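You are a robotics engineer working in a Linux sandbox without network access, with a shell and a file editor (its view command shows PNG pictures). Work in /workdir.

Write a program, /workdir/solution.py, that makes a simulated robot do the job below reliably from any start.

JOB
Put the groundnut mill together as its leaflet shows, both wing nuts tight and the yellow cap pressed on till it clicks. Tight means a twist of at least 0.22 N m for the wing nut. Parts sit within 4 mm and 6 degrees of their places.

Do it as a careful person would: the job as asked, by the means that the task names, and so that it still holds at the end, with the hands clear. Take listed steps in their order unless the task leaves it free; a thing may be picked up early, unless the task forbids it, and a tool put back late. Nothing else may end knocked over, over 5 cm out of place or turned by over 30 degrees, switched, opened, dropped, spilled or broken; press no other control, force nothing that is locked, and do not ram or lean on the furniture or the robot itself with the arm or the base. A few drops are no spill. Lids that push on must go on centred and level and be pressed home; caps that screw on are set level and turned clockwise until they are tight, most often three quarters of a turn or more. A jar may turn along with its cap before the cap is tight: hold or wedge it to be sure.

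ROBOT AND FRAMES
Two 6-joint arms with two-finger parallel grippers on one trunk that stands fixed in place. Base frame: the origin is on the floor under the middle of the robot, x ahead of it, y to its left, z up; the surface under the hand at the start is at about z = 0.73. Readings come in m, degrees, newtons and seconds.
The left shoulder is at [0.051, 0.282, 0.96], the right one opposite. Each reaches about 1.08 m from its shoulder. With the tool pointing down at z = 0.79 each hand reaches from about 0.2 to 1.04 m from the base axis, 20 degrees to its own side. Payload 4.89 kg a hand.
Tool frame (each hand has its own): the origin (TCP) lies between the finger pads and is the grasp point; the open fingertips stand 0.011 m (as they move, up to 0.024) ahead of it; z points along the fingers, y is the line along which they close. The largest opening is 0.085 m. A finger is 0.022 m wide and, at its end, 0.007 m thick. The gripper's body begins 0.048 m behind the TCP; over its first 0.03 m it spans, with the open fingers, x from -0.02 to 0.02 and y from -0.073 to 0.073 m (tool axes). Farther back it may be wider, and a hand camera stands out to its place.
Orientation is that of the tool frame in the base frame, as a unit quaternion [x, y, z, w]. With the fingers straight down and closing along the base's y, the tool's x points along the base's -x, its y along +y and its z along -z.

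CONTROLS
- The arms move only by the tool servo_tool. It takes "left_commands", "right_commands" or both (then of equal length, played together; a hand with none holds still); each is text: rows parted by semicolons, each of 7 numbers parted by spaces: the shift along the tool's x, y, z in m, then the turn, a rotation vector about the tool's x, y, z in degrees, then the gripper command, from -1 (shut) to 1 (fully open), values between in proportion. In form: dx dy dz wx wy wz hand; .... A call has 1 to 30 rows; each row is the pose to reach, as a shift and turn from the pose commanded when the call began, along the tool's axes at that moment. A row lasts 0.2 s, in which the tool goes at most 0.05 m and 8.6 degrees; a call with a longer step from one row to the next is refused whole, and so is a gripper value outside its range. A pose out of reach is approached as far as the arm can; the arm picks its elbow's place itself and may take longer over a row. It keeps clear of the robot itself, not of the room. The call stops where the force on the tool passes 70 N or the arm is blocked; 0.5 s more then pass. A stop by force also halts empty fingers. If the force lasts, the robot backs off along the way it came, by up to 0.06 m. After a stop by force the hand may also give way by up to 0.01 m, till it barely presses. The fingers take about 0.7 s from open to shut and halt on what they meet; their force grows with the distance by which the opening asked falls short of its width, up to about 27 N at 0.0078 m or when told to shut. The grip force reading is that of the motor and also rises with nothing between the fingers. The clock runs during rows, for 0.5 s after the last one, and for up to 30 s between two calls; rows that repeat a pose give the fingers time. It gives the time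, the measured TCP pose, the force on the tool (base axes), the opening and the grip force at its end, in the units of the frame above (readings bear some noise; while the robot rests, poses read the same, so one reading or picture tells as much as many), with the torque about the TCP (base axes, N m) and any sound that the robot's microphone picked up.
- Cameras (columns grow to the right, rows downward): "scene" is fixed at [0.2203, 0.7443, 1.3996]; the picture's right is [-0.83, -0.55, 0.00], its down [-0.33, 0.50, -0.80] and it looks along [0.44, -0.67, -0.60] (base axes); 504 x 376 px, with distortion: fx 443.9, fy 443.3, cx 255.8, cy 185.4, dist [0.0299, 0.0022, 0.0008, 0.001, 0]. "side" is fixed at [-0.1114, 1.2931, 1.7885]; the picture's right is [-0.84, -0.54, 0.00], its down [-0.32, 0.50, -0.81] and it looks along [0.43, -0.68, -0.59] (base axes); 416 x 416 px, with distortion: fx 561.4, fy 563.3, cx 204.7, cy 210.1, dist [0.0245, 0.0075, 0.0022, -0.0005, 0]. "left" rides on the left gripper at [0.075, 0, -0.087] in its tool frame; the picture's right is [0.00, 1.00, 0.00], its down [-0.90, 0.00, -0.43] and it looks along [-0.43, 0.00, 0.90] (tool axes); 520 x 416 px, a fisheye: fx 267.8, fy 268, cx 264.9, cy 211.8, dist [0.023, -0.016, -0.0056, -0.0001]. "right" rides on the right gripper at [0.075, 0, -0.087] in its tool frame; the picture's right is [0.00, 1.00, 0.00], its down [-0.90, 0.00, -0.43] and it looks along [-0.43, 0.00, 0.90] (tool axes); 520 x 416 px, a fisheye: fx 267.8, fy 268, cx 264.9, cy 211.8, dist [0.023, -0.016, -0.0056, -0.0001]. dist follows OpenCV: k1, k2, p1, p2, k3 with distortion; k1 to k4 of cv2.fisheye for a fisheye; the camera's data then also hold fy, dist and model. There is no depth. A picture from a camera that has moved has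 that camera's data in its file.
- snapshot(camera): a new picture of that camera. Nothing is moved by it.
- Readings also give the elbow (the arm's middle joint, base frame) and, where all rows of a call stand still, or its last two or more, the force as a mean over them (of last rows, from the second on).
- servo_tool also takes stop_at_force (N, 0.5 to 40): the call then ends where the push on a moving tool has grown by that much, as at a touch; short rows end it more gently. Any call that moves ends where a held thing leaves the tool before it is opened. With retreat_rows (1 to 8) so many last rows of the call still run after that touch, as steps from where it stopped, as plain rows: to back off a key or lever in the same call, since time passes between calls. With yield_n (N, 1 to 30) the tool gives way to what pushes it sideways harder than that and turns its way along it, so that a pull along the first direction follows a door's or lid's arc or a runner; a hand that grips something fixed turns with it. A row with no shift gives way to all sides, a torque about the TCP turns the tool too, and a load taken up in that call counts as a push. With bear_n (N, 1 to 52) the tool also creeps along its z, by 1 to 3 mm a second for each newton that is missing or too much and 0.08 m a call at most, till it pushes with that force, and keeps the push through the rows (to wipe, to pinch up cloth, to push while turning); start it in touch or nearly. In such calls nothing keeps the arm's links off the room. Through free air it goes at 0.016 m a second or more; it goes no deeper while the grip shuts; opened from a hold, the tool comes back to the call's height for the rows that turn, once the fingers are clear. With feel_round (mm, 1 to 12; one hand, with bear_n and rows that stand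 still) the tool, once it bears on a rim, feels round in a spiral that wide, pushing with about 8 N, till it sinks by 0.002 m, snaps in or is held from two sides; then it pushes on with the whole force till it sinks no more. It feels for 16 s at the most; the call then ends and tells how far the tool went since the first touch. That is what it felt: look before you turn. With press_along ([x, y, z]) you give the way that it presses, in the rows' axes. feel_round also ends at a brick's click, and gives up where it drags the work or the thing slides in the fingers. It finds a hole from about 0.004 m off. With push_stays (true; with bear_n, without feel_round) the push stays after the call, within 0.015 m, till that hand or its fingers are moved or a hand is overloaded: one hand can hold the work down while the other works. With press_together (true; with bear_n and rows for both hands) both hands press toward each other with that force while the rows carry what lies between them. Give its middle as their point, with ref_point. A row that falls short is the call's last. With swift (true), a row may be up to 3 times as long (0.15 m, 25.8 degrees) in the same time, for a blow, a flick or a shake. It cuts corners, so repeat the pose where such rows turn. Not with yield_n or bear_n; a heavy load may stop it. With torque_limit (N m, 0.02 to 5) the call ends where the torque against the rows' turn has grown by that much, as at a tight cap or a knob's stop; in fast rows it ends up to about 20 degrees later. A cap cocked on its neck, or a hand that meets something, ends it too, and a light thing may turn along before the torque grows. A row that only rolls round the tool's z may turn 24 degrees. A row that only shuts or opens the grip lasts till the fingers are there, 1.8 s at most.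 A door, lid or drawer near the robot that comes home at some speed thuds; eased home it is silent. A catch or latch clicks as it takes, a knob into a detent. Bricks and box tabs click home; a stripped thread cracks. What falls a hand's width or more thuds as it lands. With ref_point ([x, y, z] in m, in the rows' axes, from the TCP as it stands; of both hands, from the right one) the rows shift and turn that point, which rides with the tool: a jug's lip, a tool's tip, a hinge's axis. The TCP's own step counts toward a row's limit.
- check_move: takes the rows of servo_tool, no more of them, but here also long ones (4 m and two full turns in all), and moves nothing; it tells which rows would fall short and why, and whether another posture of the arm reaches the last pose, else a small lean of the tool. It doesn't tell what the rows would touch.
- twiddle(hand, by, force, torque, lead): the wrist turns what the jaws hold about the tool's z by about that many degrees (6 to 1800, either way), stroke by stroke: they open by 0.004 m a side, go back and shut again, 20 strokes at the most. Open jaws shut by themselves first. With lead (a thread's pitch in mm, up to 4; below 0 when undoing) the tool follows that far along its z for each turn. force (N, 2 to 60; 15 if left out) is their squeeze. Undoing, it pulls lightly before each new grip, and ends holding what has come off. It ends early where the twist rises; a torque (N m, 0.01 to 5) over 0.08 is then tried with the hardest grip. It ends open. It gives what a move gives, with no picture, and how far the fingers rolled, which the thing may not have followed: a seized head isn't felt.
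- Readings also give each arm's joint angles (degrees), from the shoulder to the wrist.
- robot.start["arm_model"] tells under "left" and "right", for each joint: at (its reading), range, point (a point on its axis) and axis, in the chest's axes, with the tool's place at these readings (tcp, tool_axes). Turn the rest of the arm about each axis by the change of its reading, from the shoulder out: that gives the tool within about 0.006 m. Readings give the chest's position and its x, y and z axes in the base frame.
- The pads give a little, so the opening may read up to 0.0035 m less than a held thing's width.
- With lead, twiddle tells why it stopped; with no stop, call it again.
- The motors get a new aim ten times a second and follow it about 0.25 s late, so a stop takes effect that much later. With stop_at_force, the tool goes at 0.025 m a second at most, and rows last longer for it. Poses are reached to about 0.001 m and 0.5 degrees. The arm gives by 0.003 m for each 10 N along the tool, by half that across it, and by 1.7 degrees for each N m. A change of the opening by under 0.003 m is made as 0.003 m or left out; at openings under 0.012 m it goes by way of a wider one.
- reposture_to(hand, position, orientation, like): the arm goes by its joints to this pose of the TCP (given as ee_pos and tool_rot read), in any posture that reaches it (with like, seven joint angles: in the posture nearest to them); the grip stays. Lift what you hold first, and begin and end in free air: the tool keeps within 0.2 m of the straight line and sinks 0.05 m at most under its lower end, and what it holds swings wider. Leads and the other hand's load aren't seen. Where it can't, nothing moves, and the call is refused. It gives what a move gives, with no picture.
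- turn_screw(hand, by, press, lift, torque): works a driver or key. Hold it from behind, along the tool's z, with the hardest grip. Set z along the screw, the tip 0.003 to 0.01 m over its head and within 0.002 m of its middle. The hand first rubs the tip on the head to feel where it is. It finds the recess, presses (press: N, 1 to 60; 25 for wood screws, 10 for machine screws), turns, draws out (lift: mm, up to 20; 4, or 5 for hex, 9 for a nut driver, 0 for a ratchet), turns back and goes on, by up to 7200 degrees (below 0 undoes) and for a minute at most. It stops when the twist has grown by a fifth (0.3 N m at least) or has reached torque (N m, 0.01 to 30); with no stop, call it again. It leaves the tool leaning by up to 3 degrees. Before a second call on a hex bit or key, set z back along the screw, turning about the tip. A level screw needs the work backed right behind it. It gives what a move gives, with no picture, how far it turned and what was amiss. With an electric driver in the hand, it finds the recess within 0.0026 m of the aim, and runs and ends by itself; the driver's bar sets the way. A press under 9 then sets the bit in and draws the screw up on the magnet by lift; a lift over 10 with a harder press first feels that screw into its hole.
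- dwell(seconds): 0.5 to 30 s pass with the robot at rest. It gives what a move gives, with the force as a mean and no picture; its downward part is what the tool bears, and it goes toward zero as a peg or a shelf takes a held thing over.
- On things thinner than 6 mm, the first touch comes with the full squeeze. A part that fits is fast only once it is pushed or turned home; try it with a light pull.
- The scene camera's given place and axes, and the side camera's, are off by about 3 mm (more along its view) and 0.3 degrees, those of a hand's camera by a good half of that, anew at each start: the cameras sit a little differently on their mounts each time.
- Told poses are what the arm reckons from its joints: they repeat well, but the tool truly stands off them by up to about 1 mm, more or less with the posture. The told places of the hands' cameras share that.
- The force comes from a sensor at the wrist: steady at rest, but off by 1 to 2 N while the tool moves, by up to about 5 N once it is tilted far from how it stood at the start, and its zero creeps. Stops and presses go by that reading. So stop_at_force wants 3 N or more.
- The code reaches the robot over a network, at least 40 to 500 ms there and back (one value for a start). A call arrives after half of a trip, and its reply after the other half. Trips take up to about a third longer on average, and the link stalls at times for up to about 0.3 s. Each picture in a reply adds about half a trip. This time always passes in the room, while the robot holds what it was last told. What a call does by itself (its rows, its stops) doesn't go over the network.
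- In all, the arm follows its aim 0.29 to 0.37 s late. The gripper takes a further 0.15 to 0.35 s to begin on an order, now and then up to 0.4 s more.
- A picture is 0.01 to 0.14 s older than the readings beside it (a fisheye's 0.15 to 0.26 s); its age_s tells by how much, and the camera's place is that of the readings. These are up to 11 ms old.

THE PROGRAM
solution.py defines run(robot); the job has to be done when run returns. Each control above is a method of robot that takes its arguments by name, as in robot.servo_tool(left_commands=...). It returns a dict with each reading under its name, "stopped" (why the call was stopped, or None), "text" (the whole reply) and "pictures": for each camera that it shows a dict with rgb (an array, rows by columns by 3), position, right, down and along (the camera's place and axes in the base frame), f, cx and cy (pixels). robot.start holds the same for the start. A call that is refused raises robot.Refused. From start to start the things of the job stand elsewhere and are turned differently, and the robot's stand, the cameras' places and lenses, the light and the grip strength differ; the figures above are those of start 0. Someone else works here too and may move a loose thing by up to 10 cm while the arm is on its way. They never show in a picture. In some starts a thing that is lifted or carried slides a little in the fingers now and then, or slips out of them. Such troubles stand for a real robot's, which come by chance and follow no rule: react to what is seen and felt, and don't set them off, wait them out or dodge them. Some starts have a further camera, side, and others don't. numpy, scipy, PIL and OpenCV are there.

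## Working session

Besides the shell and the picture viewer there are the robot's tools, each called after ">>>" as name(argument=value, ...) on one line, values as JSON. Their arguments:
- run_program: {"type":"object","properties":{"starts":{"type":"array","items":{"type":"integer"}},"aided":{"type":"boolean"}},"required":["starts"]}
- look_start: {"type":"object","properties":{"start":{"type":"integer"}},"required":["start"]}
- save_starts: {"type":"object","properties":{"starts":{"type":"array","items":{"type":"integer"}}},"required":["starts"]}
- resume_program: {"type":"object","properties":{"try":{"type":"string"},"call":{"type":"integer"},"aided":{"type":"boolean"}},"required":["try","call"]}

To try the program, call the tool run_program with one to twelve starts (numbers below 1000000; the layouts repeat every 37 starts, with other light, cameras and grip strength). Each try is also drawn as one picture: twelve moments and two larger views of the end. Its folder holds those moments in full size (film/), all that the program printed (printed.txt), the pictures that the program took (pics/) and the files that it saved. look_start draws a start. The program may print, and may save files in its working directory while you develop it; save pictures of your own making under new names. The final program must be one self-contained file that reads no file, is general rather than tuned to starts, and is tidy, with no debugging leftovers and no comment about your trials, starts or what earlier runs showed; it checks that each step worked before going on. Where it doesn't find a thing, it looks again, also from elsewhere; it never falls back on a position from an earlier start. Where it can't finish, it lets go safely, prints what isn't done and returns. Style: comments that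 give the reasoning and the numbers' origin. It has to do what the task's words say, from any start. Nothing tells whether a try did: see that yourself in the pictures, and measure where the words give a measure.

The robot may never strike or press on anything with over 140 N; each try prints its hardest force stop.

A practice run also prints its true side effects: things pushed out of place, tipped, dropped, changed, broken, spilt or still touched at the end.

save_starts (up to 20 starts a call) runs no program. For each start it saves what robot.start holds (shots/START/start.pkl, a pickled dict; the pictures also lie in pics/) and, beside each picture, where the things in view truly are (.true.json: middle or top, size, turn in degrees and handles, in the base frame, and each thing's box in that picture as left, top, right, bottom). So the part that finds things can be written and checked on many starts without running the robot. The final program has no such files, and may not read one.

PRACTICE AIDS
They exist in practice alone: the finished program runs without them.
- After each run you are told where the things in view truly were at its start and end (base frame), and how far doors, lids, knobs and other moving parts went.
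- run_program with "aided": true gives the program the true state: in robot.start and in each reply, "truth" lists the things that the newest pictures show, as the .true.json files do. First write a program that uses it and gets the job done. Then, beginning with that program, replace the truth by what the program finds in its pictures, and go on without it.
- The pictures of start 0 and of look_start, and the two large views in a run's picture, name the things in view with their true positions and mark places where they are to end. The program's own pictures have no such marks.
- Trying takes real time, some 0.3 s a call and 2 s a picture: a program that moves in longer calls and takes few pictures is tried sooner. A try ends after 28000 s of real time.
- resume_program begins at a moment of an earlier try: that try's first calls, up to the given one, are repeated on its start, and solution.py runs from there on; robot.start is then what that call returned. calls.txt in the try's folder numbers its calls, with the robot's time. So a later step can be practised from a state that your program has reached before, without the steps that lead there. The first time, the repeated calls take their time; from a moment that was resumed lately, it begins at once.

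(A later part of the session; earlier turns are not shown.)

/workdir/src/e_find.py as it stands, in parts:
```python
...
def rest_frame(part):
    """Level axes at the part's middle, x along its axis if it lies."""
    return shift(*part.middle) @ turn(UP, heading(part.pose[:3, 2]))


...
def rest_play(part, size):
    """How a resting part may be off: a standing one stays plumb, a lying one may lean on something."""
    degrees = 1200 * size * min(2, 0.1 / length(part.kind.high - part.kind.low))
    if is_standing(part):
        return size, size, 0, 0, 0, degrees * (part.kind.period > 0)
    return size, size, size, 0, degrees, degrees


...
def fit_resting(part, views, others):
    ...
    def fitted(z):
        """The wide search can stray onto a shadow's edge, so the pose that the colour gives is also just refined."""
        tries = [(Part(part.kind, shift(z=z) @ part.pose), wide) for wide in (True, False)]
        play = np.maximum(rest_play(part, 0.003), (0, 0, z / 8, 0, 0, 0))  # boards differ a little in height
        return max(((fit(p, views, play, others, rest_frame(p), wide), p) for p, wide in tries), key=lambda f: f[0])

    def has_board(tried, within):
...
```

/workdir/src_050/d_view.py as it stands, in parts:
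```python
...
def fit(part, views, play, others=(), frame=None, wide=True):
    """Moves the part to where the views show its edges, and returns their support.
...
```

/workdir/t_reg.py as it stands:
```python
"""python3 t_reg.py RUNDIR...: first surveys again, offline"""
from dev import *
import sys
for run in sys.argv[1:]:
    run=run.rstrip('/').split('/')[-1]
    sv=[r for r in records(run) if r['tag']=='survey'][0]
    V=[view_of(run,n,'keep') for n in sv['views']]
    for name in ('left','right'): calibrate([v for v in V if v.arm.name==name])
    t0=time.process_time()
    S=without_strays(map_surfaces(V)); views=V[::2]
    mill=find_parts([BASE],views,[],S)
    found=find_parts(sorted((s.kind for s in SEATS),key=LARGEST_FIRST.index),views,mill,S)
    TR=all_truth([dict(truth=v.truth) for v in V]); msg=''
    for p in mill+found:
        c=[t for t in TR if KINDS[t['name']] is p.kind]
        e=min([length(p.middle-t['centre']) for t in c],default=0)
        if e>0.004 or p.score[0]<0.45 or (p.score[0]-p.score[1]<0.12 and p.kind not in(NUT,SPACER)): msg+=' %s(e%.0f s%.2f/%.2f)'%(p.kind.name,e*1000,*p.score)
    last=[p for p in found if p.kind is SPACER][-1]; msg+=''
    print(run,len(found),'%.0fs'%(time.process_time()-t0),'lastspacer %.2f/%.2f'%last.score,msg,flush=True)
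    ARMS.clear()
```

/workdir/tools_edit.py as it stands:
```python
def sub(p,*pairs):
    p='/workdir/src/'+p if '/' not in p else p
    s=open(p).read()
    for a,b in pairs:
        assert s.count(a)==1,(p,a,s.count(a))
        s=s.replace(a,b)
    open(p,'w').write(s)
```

```bash
cd /workdir; cat > e1.py <<'EOF'
from tools_edit import sub
sub('e_find.py',
('''        play = np.maximum(rest_play(part, 0.003), (0, 0, z / 8, 0, 0, 0))  # boards differ a little in height
        return max(((fit(p, views, play, others, rest_frame(p), wide), p) for p, wide in tries), key=lambda f: f[0])
''','''        return max(((fit(p, views, rest_play(part, 0.003), others, rest_frame(p), wide), p) for p, wide in tries), key=lambda f: f[0])
'''))
EOF
python3 e1.py; (cat o0.txt | xargs -P2 -n4 python3 t_reg.py > o1.txt 2>&1 &) ; sleep 575; wc -l o1.txt
```

```text
44 o1.txt
```

```bash
cd /workdir; sleep 90; wc -l o1.txt; grep -E "\(|rror| 1[0-5] " o1.txt; cat src/g_arm.py
```

```text
47 o1.txt
041_start413 16 24s lastspacer 0.59/0.22  spacer(e4 s0.59/0.22)
043_start423 16 24s lastspacer 0.41/0.35  spacer(e2 s0.41/0.35)
043_start427 16 38s lastspacer 0.39/0.28  spacer(e0 s0.39/0.28)
050_start427 16 38s lastspacer 0.39/0.29  spacer(e0 s0.39/0.29)
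051_start443 16 33s lastspacer 0.62/0.31  crank(e1 s0.37/0.28)


# --------------------------------------------------------------------------------------- obstacles

TIGHT, SNUG, ROOMY = 0.003, 0.006, 0.015  # sideways margins


class Relief:
    """The height of what stands on the table, cell by cell.

    Each thing counts as a column down to the table, so a hand that is clear at some pose can also come
    and go straight from above.
    """
    CORNER, CELL, SIZE = np.array([0.0, -0.8]), 0.0015, np.array([900, 1200])

    def __init__(self, *clouds):
        points = np.vstack([np.empty((0, 3)), *clouds])
        self.tops = {0: np.full(self.SIZE, TABLE, np.float32)}
        np.maximum.at(self.tops[0], self.cells(points), points[:, 2])

    def cells(self, points):
        return tuple(np.clip(((points[:, :2] - self.CORNER) / self.CELL).astype(int), 0, self.SIZE - 1).T)

    def height_map(self, margin):
        if margin not in self.tops:
            size = 2 * round(margin / self.CELL) + 1
            self.tops[margin] = cv2.dilate(self.tops[0], cv2.getStructuringElement(cv2.MORPH_ELLIPSE, (size, size)))
        return self.tops[margin]

    def height(self, points, margin):
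        return self.height_map(margin)[self.cells(points)]

    def lift(self, points, margin):
        """How far the points have to rise to be clear; less than 0 if they are."""
        return (self.height(points, margin) - points[:, 2]).max()

    def exposure(self, points):
        """From 0 to 1, how much stands near each point that a falling part could knock over or be caught in."""
        return np.minimum((self.height(points, 2 * ROOMY) - TABLE) / 0.03, 1)


# -------------------------------------------------------------------------------------------- arms
# The links' sizes are those of robot.start['arm_model'].

UPPER_ARM, FOREARM = 0.425, 0.392
SPAN = 0.809  # shoulder to the forearm's end, with the elbow still bent by 16 degrees
SLACK = 0.004  # by which a pose on the way may lie beyond that
WRIST = 0.242  # from the TCP back to the wrist
WRIST_AHEAD, WRIST_ASIDE = 0.100, 0.134  # from the forearm's end to the wrist
MOST_ROLL = 168  # the last joint ends at 175
BRISK, STEADY, SLOW, CREEP = 0.04, 0.025, 0.005, 0.003  # per row of 0.2 s


def raised(pose, z):
    return shift(z=z) @ pose


def carried(opening, load):
    """The points of a hand and of what it holds, in the tool frame."""
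    return np.vstack([hand_points(opening), *([load.skin] if load else [])])


def block(low, high):
    """Points on a block's faces, so close that the spindle's tip, widened by SNUG, cannot pass between them."""
    points = np.stack(np.meshgrid(*[np.linspace(a, b, 2 + int((b - a) / 0.0125)) for a, b in zip(low, high)]), -1).reshape(-1, 3)
    return points[((points == low) | (points == high)).any(axis=1)]


ANY_OPENING = np.vstack([hand_points(0.0), hand_points(OPEN)])
# Blocks round the forearm's front and the two wrist links, each from its outer joint; x runs along the link.
LINKS = (block((-0.25, -0.07, -0.06), (0.047, 0.07, 0.0)), block((-0.16, -0.05, -0.047), (-0.05, 0.05, 0.047)),
         block((-0.05, -0.047, -0.06), (0.047, 0.047, 0.095)))


class Arm:
    def __init__(self, robot, name):
        self.robot, self.name, self.side = robot, name, 1 if name == 'left' else -1
        self.shoulder = np.add(robot.start['chest position'], robot.start['arm_model'][name]['point'][0])
        self.wood = np.array([165.0, 125.0, 108.0])
        self.asked = OPEN
        self.load = None  # the part in the fingers, its pose in the tool frame
        self.snapped = False
        self.read(robot.start)
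        self.mount = inverse(self.pose) @ camera_pose(robot.start['pictures'][name])

    def read(self, reply):
        self.pose = shift(*reply[f'{self.name}_ee_pos'])
        self.pose[:3, :3] = Rotation.from_quat(reply[f'{self.name}_tool_rot']).as_matrix()
        self.opening = np.clip(reply[f'{self.name}_grip_width'], 0, OPEN)
        self.twist = np.dot(reply[f'{self.name}_moment'], self.pose[:3, 2])
        self.level_push = np.r_[reply[f'{self.name}_force'][:2], reply[f'{self.name}_moment'][2]]  # along x and y, and about z
        self.snapped |= 'heard: snap' in reply['text']

    @property
    def held(self):
        return Part(self.load.kind, self.pose @ self.load.pose)

    @property
    def foot(self):
        """The height of the held part's foot over the table."""
        return self.held.pose[2, 3] - TABLE

    def look(self):
        return note_view(self, self.robot.snapshot(camera=self.name))  #dbg
        return View(self.robot.snapshot(camera=self.name)['pictures'][self.name], self)

    # What the arm can reach, and where its links are then

    def posture(self, pose):
        """The level direction of the arm's plane, the forearm's end, and the last joint's angle (anticlockwise)."""
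        z = pose[:3, 2]
        out = pose[:3, 3] - WRIST * z - self.shoulder
        facing = np.arctan2(out[1], out[0]) + self.side * np.arcsin(min(1, WRIST_ASIDE / length(out[:2])))
        ahead, left = np.array([np.cos(facing), np.sin(facing), 0]), np.array([-np.sin(facing), np.cos(facing), 0])
        link = unit(np.cross(z, left))
        end = self.shoulder + out - WRIST_AHEAD * link + self.side * WRIST_ASIDE * left
        return ahead, end, -np.degrees(np.arctan2(link @ pose[:3, 1], -link @ pose[:3, 0]))

    def spare(self, pose):
        """How much farther the arm could stretch at the pose; less than 0 if it cannot take the pose."""
        ahead, end, roll = self.posture(pose)
        if abs(roll) > MOST_ROLL or pose[2, 2] > -0.45 or (end - self.shoulder) @ ahead < 0.12:
            return -1.0
        return SPAN - length(end - self.shoulder)

    def limbs(self, pose):
        """Points on the forearm and the wrist."""
        ahead, end, _ = self.posture(pose)
        out = end - self.shoulder
        span = min(length(out), SPAN)
        rise = np.arctan2(out[2], out @ ahead) + np.arccos((UPPER_ARM ** 2 + span ** 2 - FOREARM ** 2) / (2 * UPPER_ARM * span))
        elbow = self.shoulder + UPPER_ARM * (np.cos(rise) * ahead + np.sin(rise) * UP)
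        left, wrist = np.cross(UP, ahead), apply(pose, -WRIST * UP)
        link = unit(np.cross(pose[:3, 2], left))
        frames = (end, unit(end - elbow), left), (wrist, link, left), (wrist, link, np.cross(pose[:3, 2], link))
        return np.vstack([at + points @ (x, y, np.cross(x, y)) for points, (at, x, y) in zip(LINKS, frames)])

    def aimed(self, position, roll):
        """The pose with the fingers down at the position, rolled from the arm's plane."""
        facing = heading(self.posture(shift(*position) @ DOWN)[0])
        return shift(*position) @ turn(UP, facing + roll) @ DOWN

    def drawn_in(self, position, roll):
        """Like aimed, but nearer to the shoulder if the position is out of reach."""
        inward = unit((self.shoulder - position) * (1, 1, 0))
        poses = (self.aimed(position + way * inward, roll) for way in np.arange(0, 0.5, 0.005))
        return next((pose for pose in poses if self.spare(pose) > 0.002), self.aimed(position, roll))

    def leaned(self, pose, pivot=0.0):
        """The pose, leaning outward as little as brings it within reach (a degree gains 4 mm), or None.

        It turns about the point that lies pivot ahead of the TCP.
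        """
        about, axis = shift(*apply(pose, pivot * UP)), np.cross(self.posture(pose)[0], UP)
        poses = (about @ turn(axis, degrees) @ inverse(about) @ pose for degrees in range(25))
        return next((pose for pose in poses if self.spare(pose) >= 0), None)

    def over(self, pose, z):
        """The pose raised to the height z, or as near to it as the arm reaches."""
        poses = (raised(pose, rise) for rise in np.linspace(max(0, z - pose[2, 3]), 0, 12))
        return next((high for high in poses if self.spare(high) > -SLACK), pose)

    # Paths

    def split(self, pose):
        """Position, tilt (a level rotation vector) and yaw, the yaw counted as the last joint has to turn."""
        tilt = unit(np.cross(pose[:3, 2], UP)) * (180 - lean(pose))
        ahead, _, roll = self.posture(pose)
        about = heading(ahead) + roll
        return np.r_[pose[:3, 3], tilt, about + wrap(heading(-(turn(tilt, -1) @ pose)[:3, 0]) - about)]

    def line(self, start, goal, pace):
        """Poses after start up to goal; a row may turn by 8.6 degrees."""
        a, b = self.split(start), self.split(goal)

        def divided(rows):
            return [shift(*p[:3]) @ turn(p[3:6], 1) @ turn(UP, p[6]) @ DOWN for p in np.linspace(a, b, rows + 1)]

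        turned = 4 * max(itertools.starmap(angle_between, itertools.pairwise(divided(4))))
        return divided(1 + int(max(length((b - a)[:3]) / pace, turned / 7.8)))[1:]

    def bypasses(self, ends, relief):
        """Some places by way of which a load passes over bare table, neither near its front edge nor out of reach."""
        places = grid(ends.min(0) - 0.12 * (X + Y), ends.max(0) + 0.12 * (X + Y), 0.03)[:, :, 0].reshape(-1, 3)
        reach = max(0.8, *length((ends - self.shoulder)[:, :2]))
        places = places[(places[:, 0] > min(0.55, *ends[:, 0])) & (length((places - self.shoulder)[:, :2]) < reach)]
        exposures = [np.mean([relief.exposure(points) for points in np.linspace(places, end, 20)], axis=0) for end in ends]
        costs = sum(length((places - end)[:, :2]) * (1 + 4 * exposure) for end, exposure in zip(ends, exposures))
        return places[np.argsort(costs)[:12:3]]

    def route(self, start, goal, relief, body, low):
        """Poses from above start to above goal at which the body's points clear the relief, or None.

        An empty hand stays high. A load stays low, and goes round things rather than over them.
        """
        level = (min if low else max)(start[2, 3], goal[2, 3])

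        def least_height(pose):
            return pose[2, 3] + 0.012 + max(relief.lift(apply(pose, body), ROOMY), relief.lift(self.limbs(pose), ROOMY))

        def cleared(pose, least):
            high = self.over(raised(pose, least - pose[2, 3]), level)
            if self.spare(high) > -SLACK:
                return high
            for _ in range(3):
                high = self.leaned(raised(pose, least - pose[2, 3]))
                if high is None or least_height(high) < least + 0.002:
                    return high
                least = least_height(high)
            return None

        def by_way_of(place):
            first, second = length((ends - place)[:, :2])
            via = straight[round((len(straight) - 1) * first / (first + second))].copy()
            via[:2, 3] = place[:2]
            return self.line(start, via, STEADY) + self.line(via, goal, STEADY)

        straight, ends = self.line(start, goal, STEADY), np.array([start[:3, 3], goal[:3, 3]])
        across, inward = unit(np.cross(ends[1] - ends[0], UP)), unit((self.shoulder - ends.mean(0)) * (1, 1, 0))
        places = [*ends.mean(0) + (0.1 * across, -0.1 * across, 0.08 * inward, 0.16 * inward)]
        routes = []
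        for poses in itertools.chain([straight], map(by_way_of, [*self.bypasses(ends, relief), *places] if low else places)):
            poses = [start, *poses]
            # The arm rounds corners, so it rises a row early; and it does not dip between two obstacles.
            need = ndimage.maximum_filter1d([least_height(pose) for pose in poses], 3)
            need = np.minimum(np.maximum.accumulate(need), np.maximum.accumulate(need[::-1])[::-1])
            poses = list(map(cleared, poses, need))
            if all(pose is not None for pose in poses):
                if not low:
                    return poses
                track = np.array(poses)[:, :3, 3]
                routes.append(((track[:, 2] - level + 0.05 + 0.2 * relief.exposure(track)).sum(), poses))
        return min(routes, key=lambda r: r[0])[1] if routes else None

    # Moves

    def send(self, steps, **options):
        """Plays steps that are given in the tool frame. Returns whether one of the options ended the call."""
        command, width = 2 * self.asked / OPEN - 1, self.opening
        rows = [(*T[:3, 3], *Rotation.from_matrix(T[:3, :3]).as_rotvec(degrees=True), command) for T in steps]
        text = '; '.join(' '.join(f'{value:.5f}' for value in row) for row in rows)
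        try:
            reply = self.robot.servo_tool(**{f'{self.name}_commands': text}, **options)
        except self.robot.Refused as why:
            raise Retry(f'a move was refused ({why})')
        self.read(reply)
        note_call(self, steps, options, reply)  #dbg
        why = reply['stopped'] or ''
        if self.load and ('left the tool' in why or self.opening < 0.0015):
            kind, self.load = self.load.kind, None
            self.set_fingers(min(round(width + 0.014, 3), OPEN))  # lest they catch it again by some corner
            raise Retry(f'the {kind.name} slipped out of the fingers')
        if 'blocked' in why or 'its limit' in why:
            raise Retry(f'the {self.name} arm met something')
        return bool(why)

    def follow(self, poses, pace, **options):
        """Goes through the poses, and returns whether it stopped at a touch.

        Steps are taken from the measured pose, so each call also makes up for what the last one missed.
        """
        rows = [row for a, b in itertools.pairwise([self.pose, *poses]) for row in self.line(a, b, pace)]
        rows += rows[-1:] * 2  # the arm is 0.3 s behind its aim, and a picture another 0.2 s
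        while rows:
            # A row's turn is told as a rotation vector, which is unique only below half a turn.
            count = (np.cumsum(list(map(angle_between, [self.pose, *rows], rows[:30]))) < 175).sum()
            if self.send([inverse(self.pose) @ row for row in rows[:count]], **options):
                return True
            rows = rows[count:]
        if length((self.pose - poses[-1])[:3, 3]) > 0.005:
            raise Retry(f'the {self.name} arm fell short')
        return False

    def bring(self, poses, pace, **options):
        """Like follow, for poses of the held part."""
        return self.follow([pose @ inverse(self.load.pose) for pose in poses], pace, **options)

    def travel(self, goal, relief, opening=OPEN, **guard):
        """Up, across and down to the goal; by touch where it comes down close beside something.

        An empty hand takes on the given opening once it is up.
        """
        def go(poses, pace, **options):
            if self.follow(poses, pace, **options):
                raise Retry(f'the {self.name} hand met something')

        shape = carried(round(self.opening, 3) if self.load else opening, self.load)
        poses = self.route(self.pose, goal, relief, shape if self.load else ANY_OPENING, self.load is not None)
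        if poses is None:
            raise Retry(f'the {self.name} arm has no free way')
        if poses[0][2, 3] > self.pose[2, 3] + 0.003:
            go([self.over(self.pose, poses[0][2, 3]), poses[0]], STEADY, **guard)
        if not self.load:
            self.asked = opening
        go([*poses, self.over(goal, poses[-1][2, 3])], STEADY if self.load else BRISK, **guard)
        left = self.pose[2, 3] - goal[2, 3]
        close = np.clip(relief.lift(apply(goal, shape), SNUG) + 0.006, 0, max(0, left))
        if abs(left - close) > 0.002:
            go([raised(goal, close)], STEADY, **guard)
        if close > 0.002:
            go([goal], SLOW, stop_at_force=8)

    def settle(self, goal):
        """The joints have about 0.5 mm of slack, so the hand comes to an exact pose from the same side each time."""
        back = self.over(shift(y=0.002 * self.side) @ goal, goal[2, 3] + 0.008)
        self.follow([back, back, self.over(goal, goal[2, 3] + 0.006), goal], STEADY)

    def lift(self, height):
        top = self.over(self.pose, self.pose[2, 3] + height)
        self.send([inverse(self.pose) @ row for row in self.line(self.pose, top, 0.01)])

    def touch(self, depth, pace=CREEP, force=4):
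        """Straight down by depth; returns whether it met something on the way."""
        return self.follow([raised(self.pose, -depth)], pace, stop_at_force=force)

    def press(self, force, rows, **options):
        return self.send([np.eye(4)] * rows, bear_n=force, press_along=list(-self.pose[2, :3]), **options)

    def roll(self, degrees, pace=22, sink=0.0, **options):
        """Turns about the tool's z (clockwise, seen from above) and sinks meanwhile."""
        shares = np.linspace(0, 1, 1 + int(np.ceil(abs(degrees) / pace)))[1:]
        return self.send([shift(*-sink * s * self.pose[2, :3]) @ turn(UP, degrees * s) for s in (*shares, 1, 1)], **options)

    def swing(self, pivot, *angles):
        """Turns about the z axis of the pivot, to each of the angles in turn."""
        grip = inverse(pivot) @ self.pose
        for a, b in itertools.pairwise((0, *angles)):
            self.follow([pivot @ turn(UP, angle) @ grip for angle in np.linspace(a, b, 2 + int(abs(b - a) / 5))[1:]], STEADY)

    def set_fingers(self, opening):
        if opening != self.asked:
            self.asked = opening
            self.send([np.eye(4)] * 4)
```

```bash
cd /workdir; python3 build.py; rm -rf src_052; cp -r src src_052; df -h . | tail -1
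```

```text
2356 lines
/dev/vda        252G   14G   68G  17% /
```

>>> run_program(starts=[444,446,449,451,452,454,455,464], aided=true)

```text
start 444: the program ran to its end; ended at 1497 s after 602 calls; force stops 0; side effects: none; picture: runs/052_start444/film.png
truly, at the start (base frame, m): mill base middle [0.756, 0.148, 0.823], turned -89.0 degrees; paste pan middle [0.822, 0.354, 0.747], turned -29.0 degrees; spindle bush middle [0.891, 0.162, 0.748], turned 90.0 degrees; mill spindle middle [0.81, -0.058, 0.843], turned -95.0 degrees; grinding burr middle [0.559, 0.392, 0.737], turned -104.0 degrees; feed worm middle [0.512, 0.303, 0.75], turned -180.0 degrees; post spacer middle [0.504, -0.05, 0.762], turned -5.0 degrees; post spacer middle [0.775, -0.16, 0.762], turned -173.0 degrees; post spacer middle [0.915, -0.046, 0.762], turned -109.0 degrees; post spacer middle [0.707, -0.099, 0.762], turned 104.0 degrees; grinding plate middle [0.637, 0.149, 0.736], turned -89.0 degrees; mill hopper middle [0.668, 0.352, 0.76], turned -89.0 degrees; mill bridge middle [0.539, 0.077, 0.736], turned 72.0 degrees; mill crank middle [0.596, -0.092, 0.759], turned 1.0 degrees; wing nut middle [0.908, 0.077, 0.739], turned -84.0 degrees; wing nut middle [0.521, -0.146, 0.739], turned 160.0 degrees
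truly, at the end (base frame, m): mill base middle [0.756, 0.148, 0.823], turned -89.0 degrees; paste pan middle [0.756, 0.147, 0.761], turned -43.0 degrees; spindle bush middle [0.756, 0.147, 0.767], turned 93.0 degrees; mill spindle middle [0.756, 0.148, 0.852], turned -89.0 degrees; grinding burr middle [0.756, 0.148, 0.799], turned -154.0 degrees; feed worm middle [0.756, 0.148, 0.826], turned 150.0 degrees; post spacer middle [0.758, 0.079, 0.776], turned 13.0 degrees; post spacer middle [0.755, 0.216, 0.853], turned -175.0 degrees; post spacer middle [0.757, 0.079, 0.853], turned -93.0 degrees; post spacer middle [0.754, 0.215, 0.776], turned 146.0 degrees; grinding plate middle [0.756, 0.148, 0.814], turned -89.0 degrees; mill hopper middle [0.756, 0.147, 0.841], turned -103.0 degrees; mill bridge middle [0.756, 0.148, 0.891], turned 91.0 degrees; mill crank middle [0.755, 0.192, 0.952], turned 91.0 degrees; wing nut middle [0.755, 0.216, 0.906], turned -102.0 degrees; wing nut middle [0.757, 0.08, 0.906], turned 156.0 degrees
The mill is together.

start 446: the program ran to its end; ended at 1775 s after 734 calls; force stops 0; side effects: none; picture: runs/052_start446/film.png
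truly, at the start (base frame, m): mill base middle [0.699, 0.171, 0.823], turned -87.0 degrees; paste pan middle [0.786, 0.415, 0.747], turned 176.0 degrees; spindle bush middle [0.84, 0.294, 0.748], turned 41.0 degrees; mill spindle middle [0.75, -0.03, 0.843], turned -90.0 degrees; grinding burr middle [0.455, 0.358, 0.737], turned -124.0 degrees; feed worm middle [0.534, 0.394, 0.75], turned -45.0 degrees; post spacer middle [0.557, 0.165, 0.762], turned 7.0 degrees; post spacer middle [0.685, -0.102, 0.762], turned -167.0 degrees; post spacer middle [0.81, 0.102, 0.762], turned 71.0 degrees; post spacer middle [0.864, -0.045, 0.762], turned -118.0 degrees; grinding plate middle [0.579, 0.208, 0.736], turned -90.0 degrees; mill hopper middle [0.633, 0.438, 0.76], turned -86.0 degrees; mill bridge middle [0.494, 0.176, 0.736], turned -93.0 degrees; mill crank middle [0.501, 0.035, 0.759], turned 144.0 degrees; wing nut middle [0.543, -0.038, 0.739], turned 168.0 degrees; wing nut middle [0.594, -0.071, 0.739], turned 88.0 degrees
truly, at the end (base frame, m): mill base middle [0.698, 0.171, 0.823], turned -87.0 degrees; paste pan middle [0.699, 0.171, 0.761], turned 149.0 degrees; spindle bush middle [0.698, 0.171, 0.767], turned 30.0 degrees; mill spindle middle [0.698, 0.171, 0.852], turned -86.0 degrees; grinding burr middle [0.698, 0.171, 0.799], turned -145.0 degrees; feed worm middle [0.698, 0.17, 0.826], turned -86.0 degrees; post spacer middle [0.702, 0.103, 0.776], turned 9.0 degrees; post spacer middle [0.695, 0.239, 0.776], turned -132.0 degrees; post spacer middle [0.703, 0.103, 0.853], turned 75.0 degrees; post spacer middle [0.695, 0.239, 0.853], turned -99.0 degrees; grinding plate middle [0.698, 0.171, 0.814], turned -87.0 degrees; mill hopper middle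 [0.698, 0.171, 0.841], turned -128.0 degrees; mill bridge middle [0.699, 0.171, 0.891], turned -87.0 degrees; mill crank middle [0.696, 0.214, 0.952], turned 94.0 degrees; wing nut middle [0.702, 0.103, 0.906], turned 136.0 degrees; wing nut middle [0.694, 0.239, 0.906], turned 97.0 degrees
Trying again: the base is not where it was.
Trying again: the bridge slipped out of the fingers.
The mill is together.

start 449: the program ran to its end; ended at 2139 s after 931 calls; force stops 0; side effects: none; picture: runs/052_start449/film.png
truly, at the start (base frame, m): mill base middle [0.811, 0.141, 0.823], turned -90.0 degrees; paste pan middle [0.905, 0.39, 0.747], turned 19.0 degrees; spindle bush middle [0.875, 0.279, 0.748], turned -54.0 degrees; mill spindle middle [0.873, -0.036, 0.843], turned -82.0 degrees; grinding burr middle [0.618, 0.428, 0.737], turned -171.0 degrees; feed worm middle [0.735, 0.311, 0.75], turned -83.0 degrees; post spacer middle [0.552, 0.057, 0.762], turned -14.0 degrees; post spacer middle [0.949, 0.22, 0.762], turned -36.0 degrees; post spacer middle [0.634, 0.205, 0.762], turned -154.0 degrees; post spacer middle [0.639, 0.109, 0.739], turned 141.0 degrees; grinding plate middle [0.685, 0.175, 0.736], turned -90.0 degrees; mill hopper middle [0.723, 0.424, 0.76], turned -77.0 degrees; mill bridge middle [0.579, 0.227, 0.736], turned -80.0 degrees; mill crank middle [0.644, -0.001, 0.759], turned -70.0 degrees; wing nut middle [0.575, -0.084, 0.739], turned 85.0 degrees; wing nut middle [0.715, 0.004, 0.739], turned 143.0 degrees
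truly, at the end (base frame, m): mill base middle [0.811, 0.142, 0.823], turned -90.0 degrees; paste pan middle [0.811, 0.142, 0.761], turned 3.0 degrees; spindle bush middle [0.811, 0.142, 0.767], turned -68.0 degrees; mill spindle middle [0.811, 0.141, 0.852], turned -89.0 degrees; grinding burr middle [0.811, 0.141, 0.799], turned 150.0 degrees; feed worm middle [0.811, 0.141, 0.826], turned -87.0 degrees; post spacer middle [0.81, 0.074, 0.853], turned -1.0 degrees; post spacer middle [0.812, 0.21, 0.853], turned -36.0 degrees; post spacer middle [0.811, 0.074, 0.776], turned -152.0 degrees; post spacer middle [0.812, 0.21, 0.776], turned 139.0 degrees; grinding plate middle [0.811, 0.142, 0.814], turned -90.0 degrees; mill hopper middle [0.811, 0.143, 0.841], turned -140.0 degrees; mill bridge middle [0.811, 0.142, 0.891], turned -91.0 degrees; mill crank middle [0.812, 0.098, 0.952], turned -89.0 degrees; wing nut middle [0.811, 0.21, 0.906], turned 90.0 degrees; wing nut middle [0.81, 0.074, 0.906], turned 119.0 degrees
Trying again: the spacer is not where it was.
Trying again: the base is not where it was.
Trying again: the bridge slipped out of the fingers.
Trying again: the wing nut slipped out of the fingers.
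Trying again: the wing nut slipped out of the fingers.
The mill is together.

start 451: the program ran to its end; ended at 440 s after 215 calls; force stops 1, the hardest at 228 N; side effects: pressed on pale table with the arm or base; picture: runs/052_start451/film.png
truly, at the start (base frame, m): mill base middle [0.865, 0.075, 0.823], turned -90.0 degrees; paste pan middle [0.896, 0.291, 0.747], turned 37.0 degrees; spindle bush middle [0.962, 0.157, 0.748], turned -124.0 degrees; mill spindle middle [0.914, -0.145, 0.843], turned -89.0 degrees; grinding burr middle [0.643, 0.217, 0.737], turned 135.0 degrees; feed worm middle [0.729, 0.218, 0.75], turned -123.0 degrees; post spacer middle [0.705, 0.118, 0.762], turned 113.0 degrees; post spacer middle [0.968, 0.013, 0.762], turned 144.0 degrees; post spacer middle [0.924, -0.038, 0.762], turned 9.0 degrees; post spacer middle [0.726, 0.069, 0.774], turned -127.0 degrees; grinding plate middle [0.749, 0.072, 0.736], turned -89.0 degrees; mill hopper middle [0.749, 0.325, 0.76], turned 84.0 degrees; mill bridge middle [0.647, 0.066, 0.736], turned -98.0 degrees; mill crank middle [0.687, -0.093, 0.759], turned -99.0 degrees; wing nut middle [0.997, 0.089, 0.739], turned -8.0 degrees; wing nut middle [0.813, -0.124, 0.739], turned 141.0 degrees
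truly, at the end (base frame, m): mill base middle [0.865, 0.075, 0.823], turned -90.0 degrees; paste pan middle [0.896, 0.291, 0.747], turned 37.0 degrees; spindle bush middle [0.69, 0.034, 0.748], turned -124.0 degrees; mill spindle middle [0.914, -0.145, 0.843], turned -89.0 degrees; grinding burr middle [0.643, 0.217, 0.737], turned 135.0 degrees; feed worm middle [0.729, 0.218, 0.75], turned -123.0 degrees; post spacer middle [0.705, 0.118, 0.762], turned 113.0 degrees; post spacer middle [0.968, 0.013, 0.762], turned 144.0 degrees; post spacer middle [0.924, -0.038, 0.762], turned 9.0 degrees; post spacer middle [0.726, 0.069, 0.774], turned -127.0 degrees; grinding plate middle [0.749, 0.072, 0.736], turned -89.0 degrees; mill hopper middle [0.749, 0.325, 0.76], turned 84.0 degrees; mill bridge middle [0.647, 0.066, 0.736], turned -98.0 degrees; mill crank middle [0.687, -0.093, 0.759], turned -99.0 degrees; wing nut middle [0.997, 0.089, 0.739], turned -8.0 degrees; wing nut middle [0.813, -0.124, 0.739], turned 141.0 degrees
Trying again: the bush slipped out of the fingers.
Trying again: the left arm met something.
Trying again: the left arm has no free way.
Trying again: the left arm has no free way.
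Trying again: the left arm has no free way.
Trying again: the left arm has no free way.
Trying again: the left arm has no free way.
Trying again: the left arm has no free way.
Not done, because the left arm has no free way. Still to mount: bush, pan, spindle, burr, worm, spacer, spacer, plate, hopper, spacer, spacer, bridge, wing nut, wing nut, crank, cap

start 452: the program ran to its end; ended at 1576 s after 669 calls; force stops 0; side effects: none; picture: runs/052_start452/film.png
truly, at the start (base frame, m): mill base middle [0.865, 0.125, 0.823], turned -90.0 degrees; paste pan middle [0.97, 0.384, 0.747], turned -82.0 degrees; spindle bush middle [0.712, 0.247, 0.748], turned -101.0 degrees; mill spindle middle [0.9, -0.08, 0.843], turned -90.0 degrees; grinding burr middle [0.621, 0.399, 0.737], turned 74.0 degrees; feed worm middle [0.953, 0.294, 0.75], turned -84.0 degrees; post spacer middle [0.705, 0.133, 0.751], turned 72.0 degrees; post spacer middle [0.781, 0.055, 0.762], turned 115.0 degrees; post spacer middle [0.744, 0.056, 0.774], turned 4.0 degrees; post spacer middle [0.984, -0.01, 0.762], turned 107.0 degrees; grinding plate middle [0.735, 0.125, 0.736], turned -90.0 degrees; mill hopper middle [0.775, 0.38, 0.76], turned 86.0 degrees; mill bridge middle [0.646, 0.118, 0.736], turned -101.0 degrees; mill crank middle [0.695, -0.053, 0.759], turned -126.0 degrees; wing nut middle [0.978, 0.157, 0.739], turned -75.0 degrees; wing nut middle [0.785, -0.009, 0.739], turned -89.0 degrees
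truly, at the end (base frame, m): mill base middle [0.865, 0.125, 0.823], turned -90.0 degrees; paste pan middle [0.864, 0.125, 0.761], turned -98.0 degrees; spindle bush middle [0.865, 0.125, 0.767], turned -117.0 degrees; mill spindle middle [0.865, 0.125, 0.852], turned -90.0 degrees; grinding burr middle [0.865, 0.125, 0.799], turned 30.0 degrees; feed worm middle [0.865, 0.125, 0.826], turned -90.0 degrees; post spacer middle [0.864, 0.057, 0.776], turned 5.0 degrees; post spacer middle [0.864, 0.057, 0.853], turned 116.0 degrees; post spacer middle [0.865, 0.193, 0.776], turned 30.0 degrees; post spacer middle [0.865, 0.193, 0.853], turned 122.0 degrees; grinding plate middle [0.865, 0.125, 0.814], turned -90.0 degrees; mill hopper middle [0.865, 0.125, 0.841], turned 71.0 degrees; mill bridge middle [0.865, 0.125, 0.891], turned -90.0 degrees; mill crank middle [0.865, 0.081, 0.952], turned -90.0 degrees; wing nut middle [0.865, 0.193, 0.906], turned -104.0 degrees; wing nut middle [0.865, 0.057, 0.906], turned -116.0 degrees
Trying again: the cap is not where it was.
The mill is together.

start 454: the program ran to its end; ended at 1543 s after 645 calls; force stops 0; side effects: none; picture: runs/052_start454/film.png
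truly, at the start (base frame, m): mill base middle [0.711, 0.075, 0.823], turned 87.0 degrees; paste pan middle [0.788, 0.284, 0.747], turned -108.0 degrees; spindle bush middle [0.818, 0.012, 0.748], turned -129.0 degrees; mill spindle middle [0.734, -0.118, 0.843], turned -92.0 degrees; grinding burr middle [0.503, 0.344, 0.737], turned 47.0 degrees; feed worm middle [0.56, 0.203, 0.75], turned 18.0 degrees; post spacer middle [0.501, -0.041, 0.762], turned 118.0 degrees; post spacer middle [0.774, -0.209, 0.762], turned -130.0 degrees; post spacer middle [0.848, -0.133, 0.762], turned -36.0 degrees; post spacer middle [0.885, -0.179, 0.762], turned 124.0 degrees; grinding plate middle [0.559, 0.076, 0.736], turned -105.0 degrees; mill hopper middle [0.634, 0.317, 0.76], turned 35.0 degrees; mill bridge middle [0.467, 0.072, 0.736], turned -87.0 degrees; mill crank middle [0.602, -0.1, 0.759], turned 97.0 degrees; wing nut middle [0.543, -0.127, 0.739], turned 12.0 degrees; wing nut middle [0.467, -0.135, 0.739], turned -134.0 degrees
truly, at the end (base frame, m): mill base middle [0.711, 0.075, 0.823], turned 87.0 degrees; paste pan middle [0.712, 0.074, 0.761], turned -126.0 degrees; spindle bush middle [0.711, 0.075, 0.767], turned -110.0 degrees; mill spindle middle [0.712, 0.075, 0.852], turned -94.0 degrees; grinding burr middle [0.712, 0.075, 0.799], turned 31.0 degrees; feed worm middle [0.711, 0.074, 0.826], turned 26.0 degrees; post spacer middle [0.707, 0.006, 0.776], turned 148.0 degrees; post spacer middle [0.715, 0.142, 0.776], turned -110.0 degrees; post spacer middle [0.707, 0.007, 0.853], turned -23.0 degrees; post spacer middle [0.715, 0.142, 0.853], turned 149.0 degrees; grinding plate middle [0.711, 0.074, 0.814], turned -93.0 degrees; mill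 hopper middle [0.711, 0.075, 0.841], turned 16.0 degrees; mill bridge middle [0.711, 0.074, 0.891], turned -94.0 degrees; mill crank middle [0.715, 0.118, 0.952], turned 86.0 degrees; wing nut middle [0.707, 0.007, 0.906], turned -17.0 degrees; wing nut middle [0.715, 0.142, 0.906], turned -152.0 degrees
Trying again: the bush is not where it was.
The mill is together.

start 455: the program ran to its end; ended at 1662 s after 672 calls; force stops 0; side effects: none; picture: runs/052_start455/film.png
truly, at the start (base frame, m): mill base middle [0.802, 0.08, 0.823], turned -89.0 degrees; paste pan middle [0.844, 0.343, 0.747], turned 105.0 degrees; spindle bush middle [0.833, 0.224, 0.748], turned -18.0 degrees; mill spindle middle [0.811, -0.139, 0.843], turned -90.0 degrees; grinding burr middle [0.531, 0.336, 0.737], turned 97.0 degrees; feed worm middle [0.756, 0.235, 0.75], turned 178.0 degrees; post spacer middle [0.827, -0.043, 0.762], turned 44.0 degrees; post spacer middle [0.632, 0.149, 0.774], turned 167.0 degrees; post spacer middle [0.591, -0.129, 0.762], turned -173.0 degrees; post spacer middle [0.611, -0.085, 0.762], turned -74.0 degrees; grinding plate middle [0.651, 0.128, 0.736], turned -102.0 degrees; mill hopper middle [0.675, 0.299, 0.76], turned -83.0 degrees; mill bridge middle [0.567, 0.051, 0.736], turned -91.0 degrees; mill crank middle [0.907, -0.052, 0.759], turned -90.0 degrees; wing nut middle [0.68, -0.072, 0.739], turned 63.0 degrees; wing nut middle [0.513, 0.036, 0.739], turned 92.0 degrees
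truly, at the end (base frame, m): mill base middle [0.801, 0.08, 0.823], turned -89.0 degrees; paste pan middle [0.802, 0.08, 0.761], turned 91.0 degrees; spindle bush middle [0.802, 0.08, 0.767], turned -26.0 degrees; mill spindle middle [0.802, 0.08, 0.852], turned -88.0 degrees; grinding burr middle [0.801, 0.079, 0.798], turned 91.0 degrees; feed worm middle [0.801, 0.08, 0.826], turned 149.0 degrees; post spacer middle [0.802, 0.012, 0.853], turned 44.0 degrees; post spacer middle [0.802, 0.012, 0.776], turned -169.0 degrees; post spacer middle [0.801, 0.148, 0.853], turned -142.0 degrees; post spacer middle [0.801, 0.148, 0.776], turned -52.0 degrees; grinding plate middle [0.802, 0.08, 0.814], turned -90.0 degrees; mill hopper middle [0.801, 0.08, 0.841], turned -94.0 degrees; mill bridge middle [0.802, 0.08, 0.891], turned -89.0 degrees; mill crank middle [0.803, 0.037, 0.952], turned -88.0 degrees; wing nut middle [0.802, 0.012, 0.906], turned -10.0 degrees; wing nut middle [0.801, 0.148, 0.906], turned 76.0 degrees
Trying again: the wing nut is not where it was.
The mill is together.

start 464: the program ran to its end; ended at 2070 s after 784 calls; force stops 0; side effects: none; picture: runs/052_start464/film.png
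truly, at the start (base frame, m): mill base middle [0.855, 0.052, 0.823], turned -97.0 degrees; paste pan middle [0.943, 0.249, 0.747], turned 94.0 degrees; spindle bush middle [0.84, 0.213, 0.748], turned -125.0 degrees; mill spindle middle [0.883, -0.134, 0.843], turned -95.0 degrees; grinding burr middle [0.621, 0.214, 0.737], turned 121.0 degrees; feed worm middle [0.747, -0.047, 0.75], turned -58.0 degrees; post spacer middle [0.706, 0.087, 0.774], turned 126.0 degrees; post spacer middle [0.895, -0.09, 0.774], turned -27.0 degrees; post spacer middle [1.007, 0.023, 0.762], turned 54.0 degrees; post spacer middle [0.754, -0.099, 0.762], turned 2.0 degrees; grinding plate middle [0.732, 0.075, 0.736], turned -88.0 degrees; mill hopper middle [0.743, 0.337, 0.76], turned 12.0 degrees; mill bridge middle [0.638, 0.024, 0.736], turned 72.0 degrees; mill crank middle [0.705, -0.122, 0.759], turned -90.0 degrees; wing nut middle [0.636, -0.154, 0.739], turned 179.0 degrees; wing nut middle [0.758, -0.154, 0.739], turned -2.0 degrees
truly, at the end (base frame, m): mill base middle [0.854, 0.052, 0.823], turned -97.0 degrees; paste pan middle [0.854, 0.052, 0.761], turned 87.0 degrees; spindle bush middle [0.854, 0.052, 0.767], turned -139.0 degrees; mill spindle middle [0.854, 0.051, 0.852], turned -96.0 degrees; grinding burr middle [0.855, 0.051, 0.799], turned 84.0 degrees; feed worm middle [0.855, 0.051, 0.826], turned -36.0 degrees; post spacer middle [0.846, -0.015, 0.776], turned 105.0 degrees; post spacer middle [0.846, -0.016, 0.853], turned -25.0 degrees; post spacer middle [0.863, 0.12, 0.853], turned 13.0 degrees; post spacer middle [0.863, 0.12, 0.776], turned 30.0 degrees; grinding plate middle [0.855, 0.052, 0.814], turned -97.0 degrees; mill hopper middle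 [0.854, 0.052, 0.841], turned -10.0 degrees; mill bridge middle [0.855, 0.052, 0.891], turned 83.0 degrees; mill crank middle [0.85, 0.008, 0.952], turned -96.0 degrees; wing nut middle [0.846, -0.016, 0.906], turned 159.0 degrees; wing nut middle [0.863, 0.119, 0.906], turned -23.0 degrees
Trying again: the left arm fell short.
Trying again: the burr is not where it was.
The mill is together.
```

```bash
cd /workdir; grep -l "leant on" runs/052*/log.txt; grep -vE "^ +[a-z]" runs/052_start451/log.txt | awk '$1>85' | grep -vE " r [0-9]+ \[|right" | cut -c1-330 | tail -52
```

```text
 310.7    . 151 l 15 [0.7101 0.3744 1.0503] roll 71.9 tilt 0.2 w 0.0850 F [-0.5, 0.9, -0.1] tw 0.00 [] 
 312.4    . 153 l 4 [0.7503 0.3727 1.0502] roll 72.5 tilt 0.1 w 0.0850 F [-0.2, 0.1, -0.2] tw 0.01 [] 
 316.0    . 155 l 14 [0.7905 0.234  1.0489] roll 154.5 tilt 0.5 w 0.0850 F [-0.1, 0.2, 0.2] tw -0.00 [] 
 317.5    . 157 l 3 [0.8303 0.2327 1.0504] roll 153.6 tilt 0.3 w 0.0850 F [0.0, 1.0, -0.5] tw 0.02 [] 
 323.1    . 159 l 24 [0.7505 0.1939 1.0494] roll 8.1 tilt 15.3 w 0.0847 F [0.1, -0.7, 1.0] tw 0.03 [] 
 324.6    . 161 l 3 [0.7907 0.1935 1.0505] roll 7.6 tilt 14.6 w 0.0850 F [0.1, -0.3, 0.3] tw 0.02 [] 
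 328.5    . 163 l 15 [0.7097 0.1341 1.0501] roll -66.9 tilt 0.4 w 0.0850 F [0.4, -0.2, 0.1] tw 0.00 [] 
 330.1    . 165 l 4 [0.7502 0.1329 1.0503] roll -68.1 tilt 0.1 w 0.0850 F [-0.6, 0.8, -0.3] tw 0.01 [] 
 334.1    . 167 l 15 [0.6107 0.173  1.0502] roll 11.3 tilt 0.4 w 0.0850 F [0.2, -0.1, 0.1] tw 0.01 [] 
 335.6    . 169 l 3 [0.6499 0.1748 1.0502] roll 10.6 tilt 0.6 w 0.0850 F [0.4, 0.0, -0.2] tw 0.01 [] 
 337.5    . 171 l 5 [0.6504 0.1741 1.0797] roll 10.7 tilt 0.6 w 0.0850 F [0.1, -0.2, -0.2] tw 0.01 [] 
 342.2    . 172 l 20 [0.4509 0.5    1.0822] roll -31.3 tilt 0.2 w 0.0850 F [0.0, 0.5, 0.3] tw 0.00 [] 
 343.5    . 173 l 3 [0.45   0.5006 1.0801] roll -31.5 tilt 0.2 w 0.0847 F [0.0, 0.1, 0.0] tw -0.00 [] 
 373.5 SURVEY  [55, 56, 57, 58] cpu 48
 373.5 MILL base [0.8653 0.0755 0.8232] sup 0.44 moved [0.  0.6 0. ] rot [0.  0.  0.3] ERR [0.3 0.5 0.2] yaw 0.7 tilt 0/0.0 [61, 63, 65, 75] cpu 52
 373.5 FOUND 
 373.5 STEP 194 advance 0 bush
 398.2    . 197 l 25 [0.8131 0.2025 1.0805] roll -84.6 tilt 0.5 w 0.0850 F [-0.9, 0.3, -0.4] tw 0.02 [] 
 400.9    . 198 l 10 [0.8116 0.2019 0.894 ] roll -85.2 tilt 0.4 w 0.0850 F [-0.5, 0.4, 0.4] tw 0.01 [] 
 403.9    . 200 l 11 [0.8112 0.2015 0.894 ] roll 94.8 tilt 0.4 w 0.0850 F [-0.3, 0.7, 0.1] tw 0.02 [] 
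 403.9 TOPPLED bush [0.8114 0.2017 0.7411] sup 0.45 moved [-0.6  0.1 -6.8] rot [ 2.3  2.  -2.3] ERR [-0.6  0.7 -2.9] tilt 79/77.4 [79, 80] cpu 60
 403.9 PLAN bush [0.8114 0.2017 0.7436] left cost 1.0/7.7 tilt 15->62 roll -49->-117 rise 0.000 goal [0.69  0.035 0.73 ]  cpu 61
 411.6    . 202 l 23 [0.8022 0.2135 0.8939] roll -48.4 tilt 14.6 w 0.0452 F [0.6, 0.0, 0.3] tw 0.03 [] 
 413.5    . 203 l 6 [0.8024 0.2137 0.8046] roll -48.5 tilt 15.0 w 0.0449 F [1.1, 0.8, 0.6] tw 0.01 [] 
 413.5 REFIT bush [0.8117 0.2012 0.7436] sup 0.41 moved [ 0.3 -0.5  0. ] rot [-0.   0.  -0.2] ERR [-0.3  0.2 -0.4] tilt 79/77.4 [81] cpu 61
 415.6    . 205 l 6 [0.8027 0.2124 0.8046] roll -49.0 tilt 15.0 w 0.0449 F [0.9, 0.3, 0.6] tw 0.00 [] 
 418.5    . 206 l 11 [0.8024 0.2126 0.7621] roll -49.0 tilt 15.0 w 0.0449 F [1.1, 0.5, 0.9] tw 0.00 ['stop_at_force'] 
 420.4    . 207 l 4 [0.8025 0.2126 0.7622] roll -49.0 tilt 15.0 w 0.0326 F [1.4, 0.8, 0.8] tw -0.00 [] 
 422.2    . 208 l 4 [0.8024 0.2126 0.7755] roll -48.9 tilt 14.9 w 0.0326 F [0.8, 0.6, -0.9] tw 0.02 [] 
 427.5    . 209 l 23 [0.6776 0.0266 0.7918] roll -117.5 tilt 62.0 w 0.0326 F [-0.4, 0.1, 1.0] tw 0.01 [] 
 428.8    . 210 l 3 [0.6788 0.0257 0.7864] roll -116.7 tilt 62.6 w 0.0326 F [-0.3, -0.6, 1.2] tw 0.01 [] 
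 431.2    . 211 l 14 [0.6791 0.0253 0.7666] roll -116.7 tilt 62.6 w 0.0326 F [-0.1, -0.3, 1.9] tw -0.00 ['stop_at_force'] ['F']
 433.1    . 212 l 4 [0.6791 0.0253 0.7666] roll -116.8 tilt 62.6 w 0.0473 F [-0.5, -0.5, 2.2] tw -0.00 [] 
 434.4    . 213 l 3 [0.6787 0.0254 0.7918] roll -116.8 tilt 62.6 w 0.0473 F [-0.4, -0.6, 1.9] tw 0.01 [] 
 434.4 STEP 213 advance 0 bush
 434.4 PLAN bush [0.69   0.035  0.7477] left cost 0.1/0.2 tilt 0->0 roll 90->75 rise 0.000 goal [0.8653 0.0755 0.749 ]  cpu 62
 437.8    . 214 l 10 [0.6791 0.0249 0.9613] roll -116.7 tilt 62.6 w 0.0469 F [-1.1, 0.1, 1.7] tw 0.01 [] 
 439.9    . 215 l 15 [0.7311 0.0131 0.8688] roll -86.6 tilt 73.4 w 0.0609 F [68.3, -17.4, -145.3] tw -8.48 [] ['stopped in row 2 (left hand): the force on the tool passed its limit at 228 N (the readings are from after the stop); the commanded pose is now the me']
 439.9 RETRY  why the left arm met something  cpu 62
 439.9 STEP 215 recover 0 bush
 439.9 RETRY  why the left arm has no free way  cpu 62
 439.9 STEP 215 recover 0 bush
 439.9 RETRY  why the left arm has no free way  cpu 62
 439.9 STEP 215 recover 0 bush
 439.9 RETRY  why the left arm has no free way  cpu 62
 439.9 STEP 215 recover 0 bush
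 439.9 RETRY  why the left arm has no free way  cpu 62
 439.9 STEP 215 recover 0 bush
 439.9 RETRY  why the left arm has no free way  cpu 63
 439.9 STEP 215 recover 0 bush
 439.9 RETRY  why the left arm has no free way  cpu 63
 439.9 END 369 MB
```

```bash
cd /workdir; tail -4 runs/052_start451/calls.txt | cut -c1-1800; ls runs/052_start451 | grep -v "^v[0-9]"; tail -3 runs/052_start451/log.txt | cut -c1-700; grep "215 l" runs/052_start451/log.txt
```

```text
212 433.1 s servo_tool
213 434.4 s servo_tool
214 437.8 s servo_tool
215 439.9 s servo_tool
calls.txt
film
film.png
log.txt
pics
printed.txt
records.pkl
solution.py
states.pkl
 439.9 STEP 215 recover 0 bush
 439.9 RETRY  why the left arm has no free way  cpu 63
 439.9 END 369 MB
 439.9    . 215 l 15 [0.7311 0.0131 0.8688] roll -86.6 tilt 73.4 w 0.0609 F [68.3, -17.4, -145.3] tw -8.48 [] ['stopped in row 2 (left hand): the force on the tool passed its limit at 228 N (the readings are from after the stop); the commanded pose is now the me']
```

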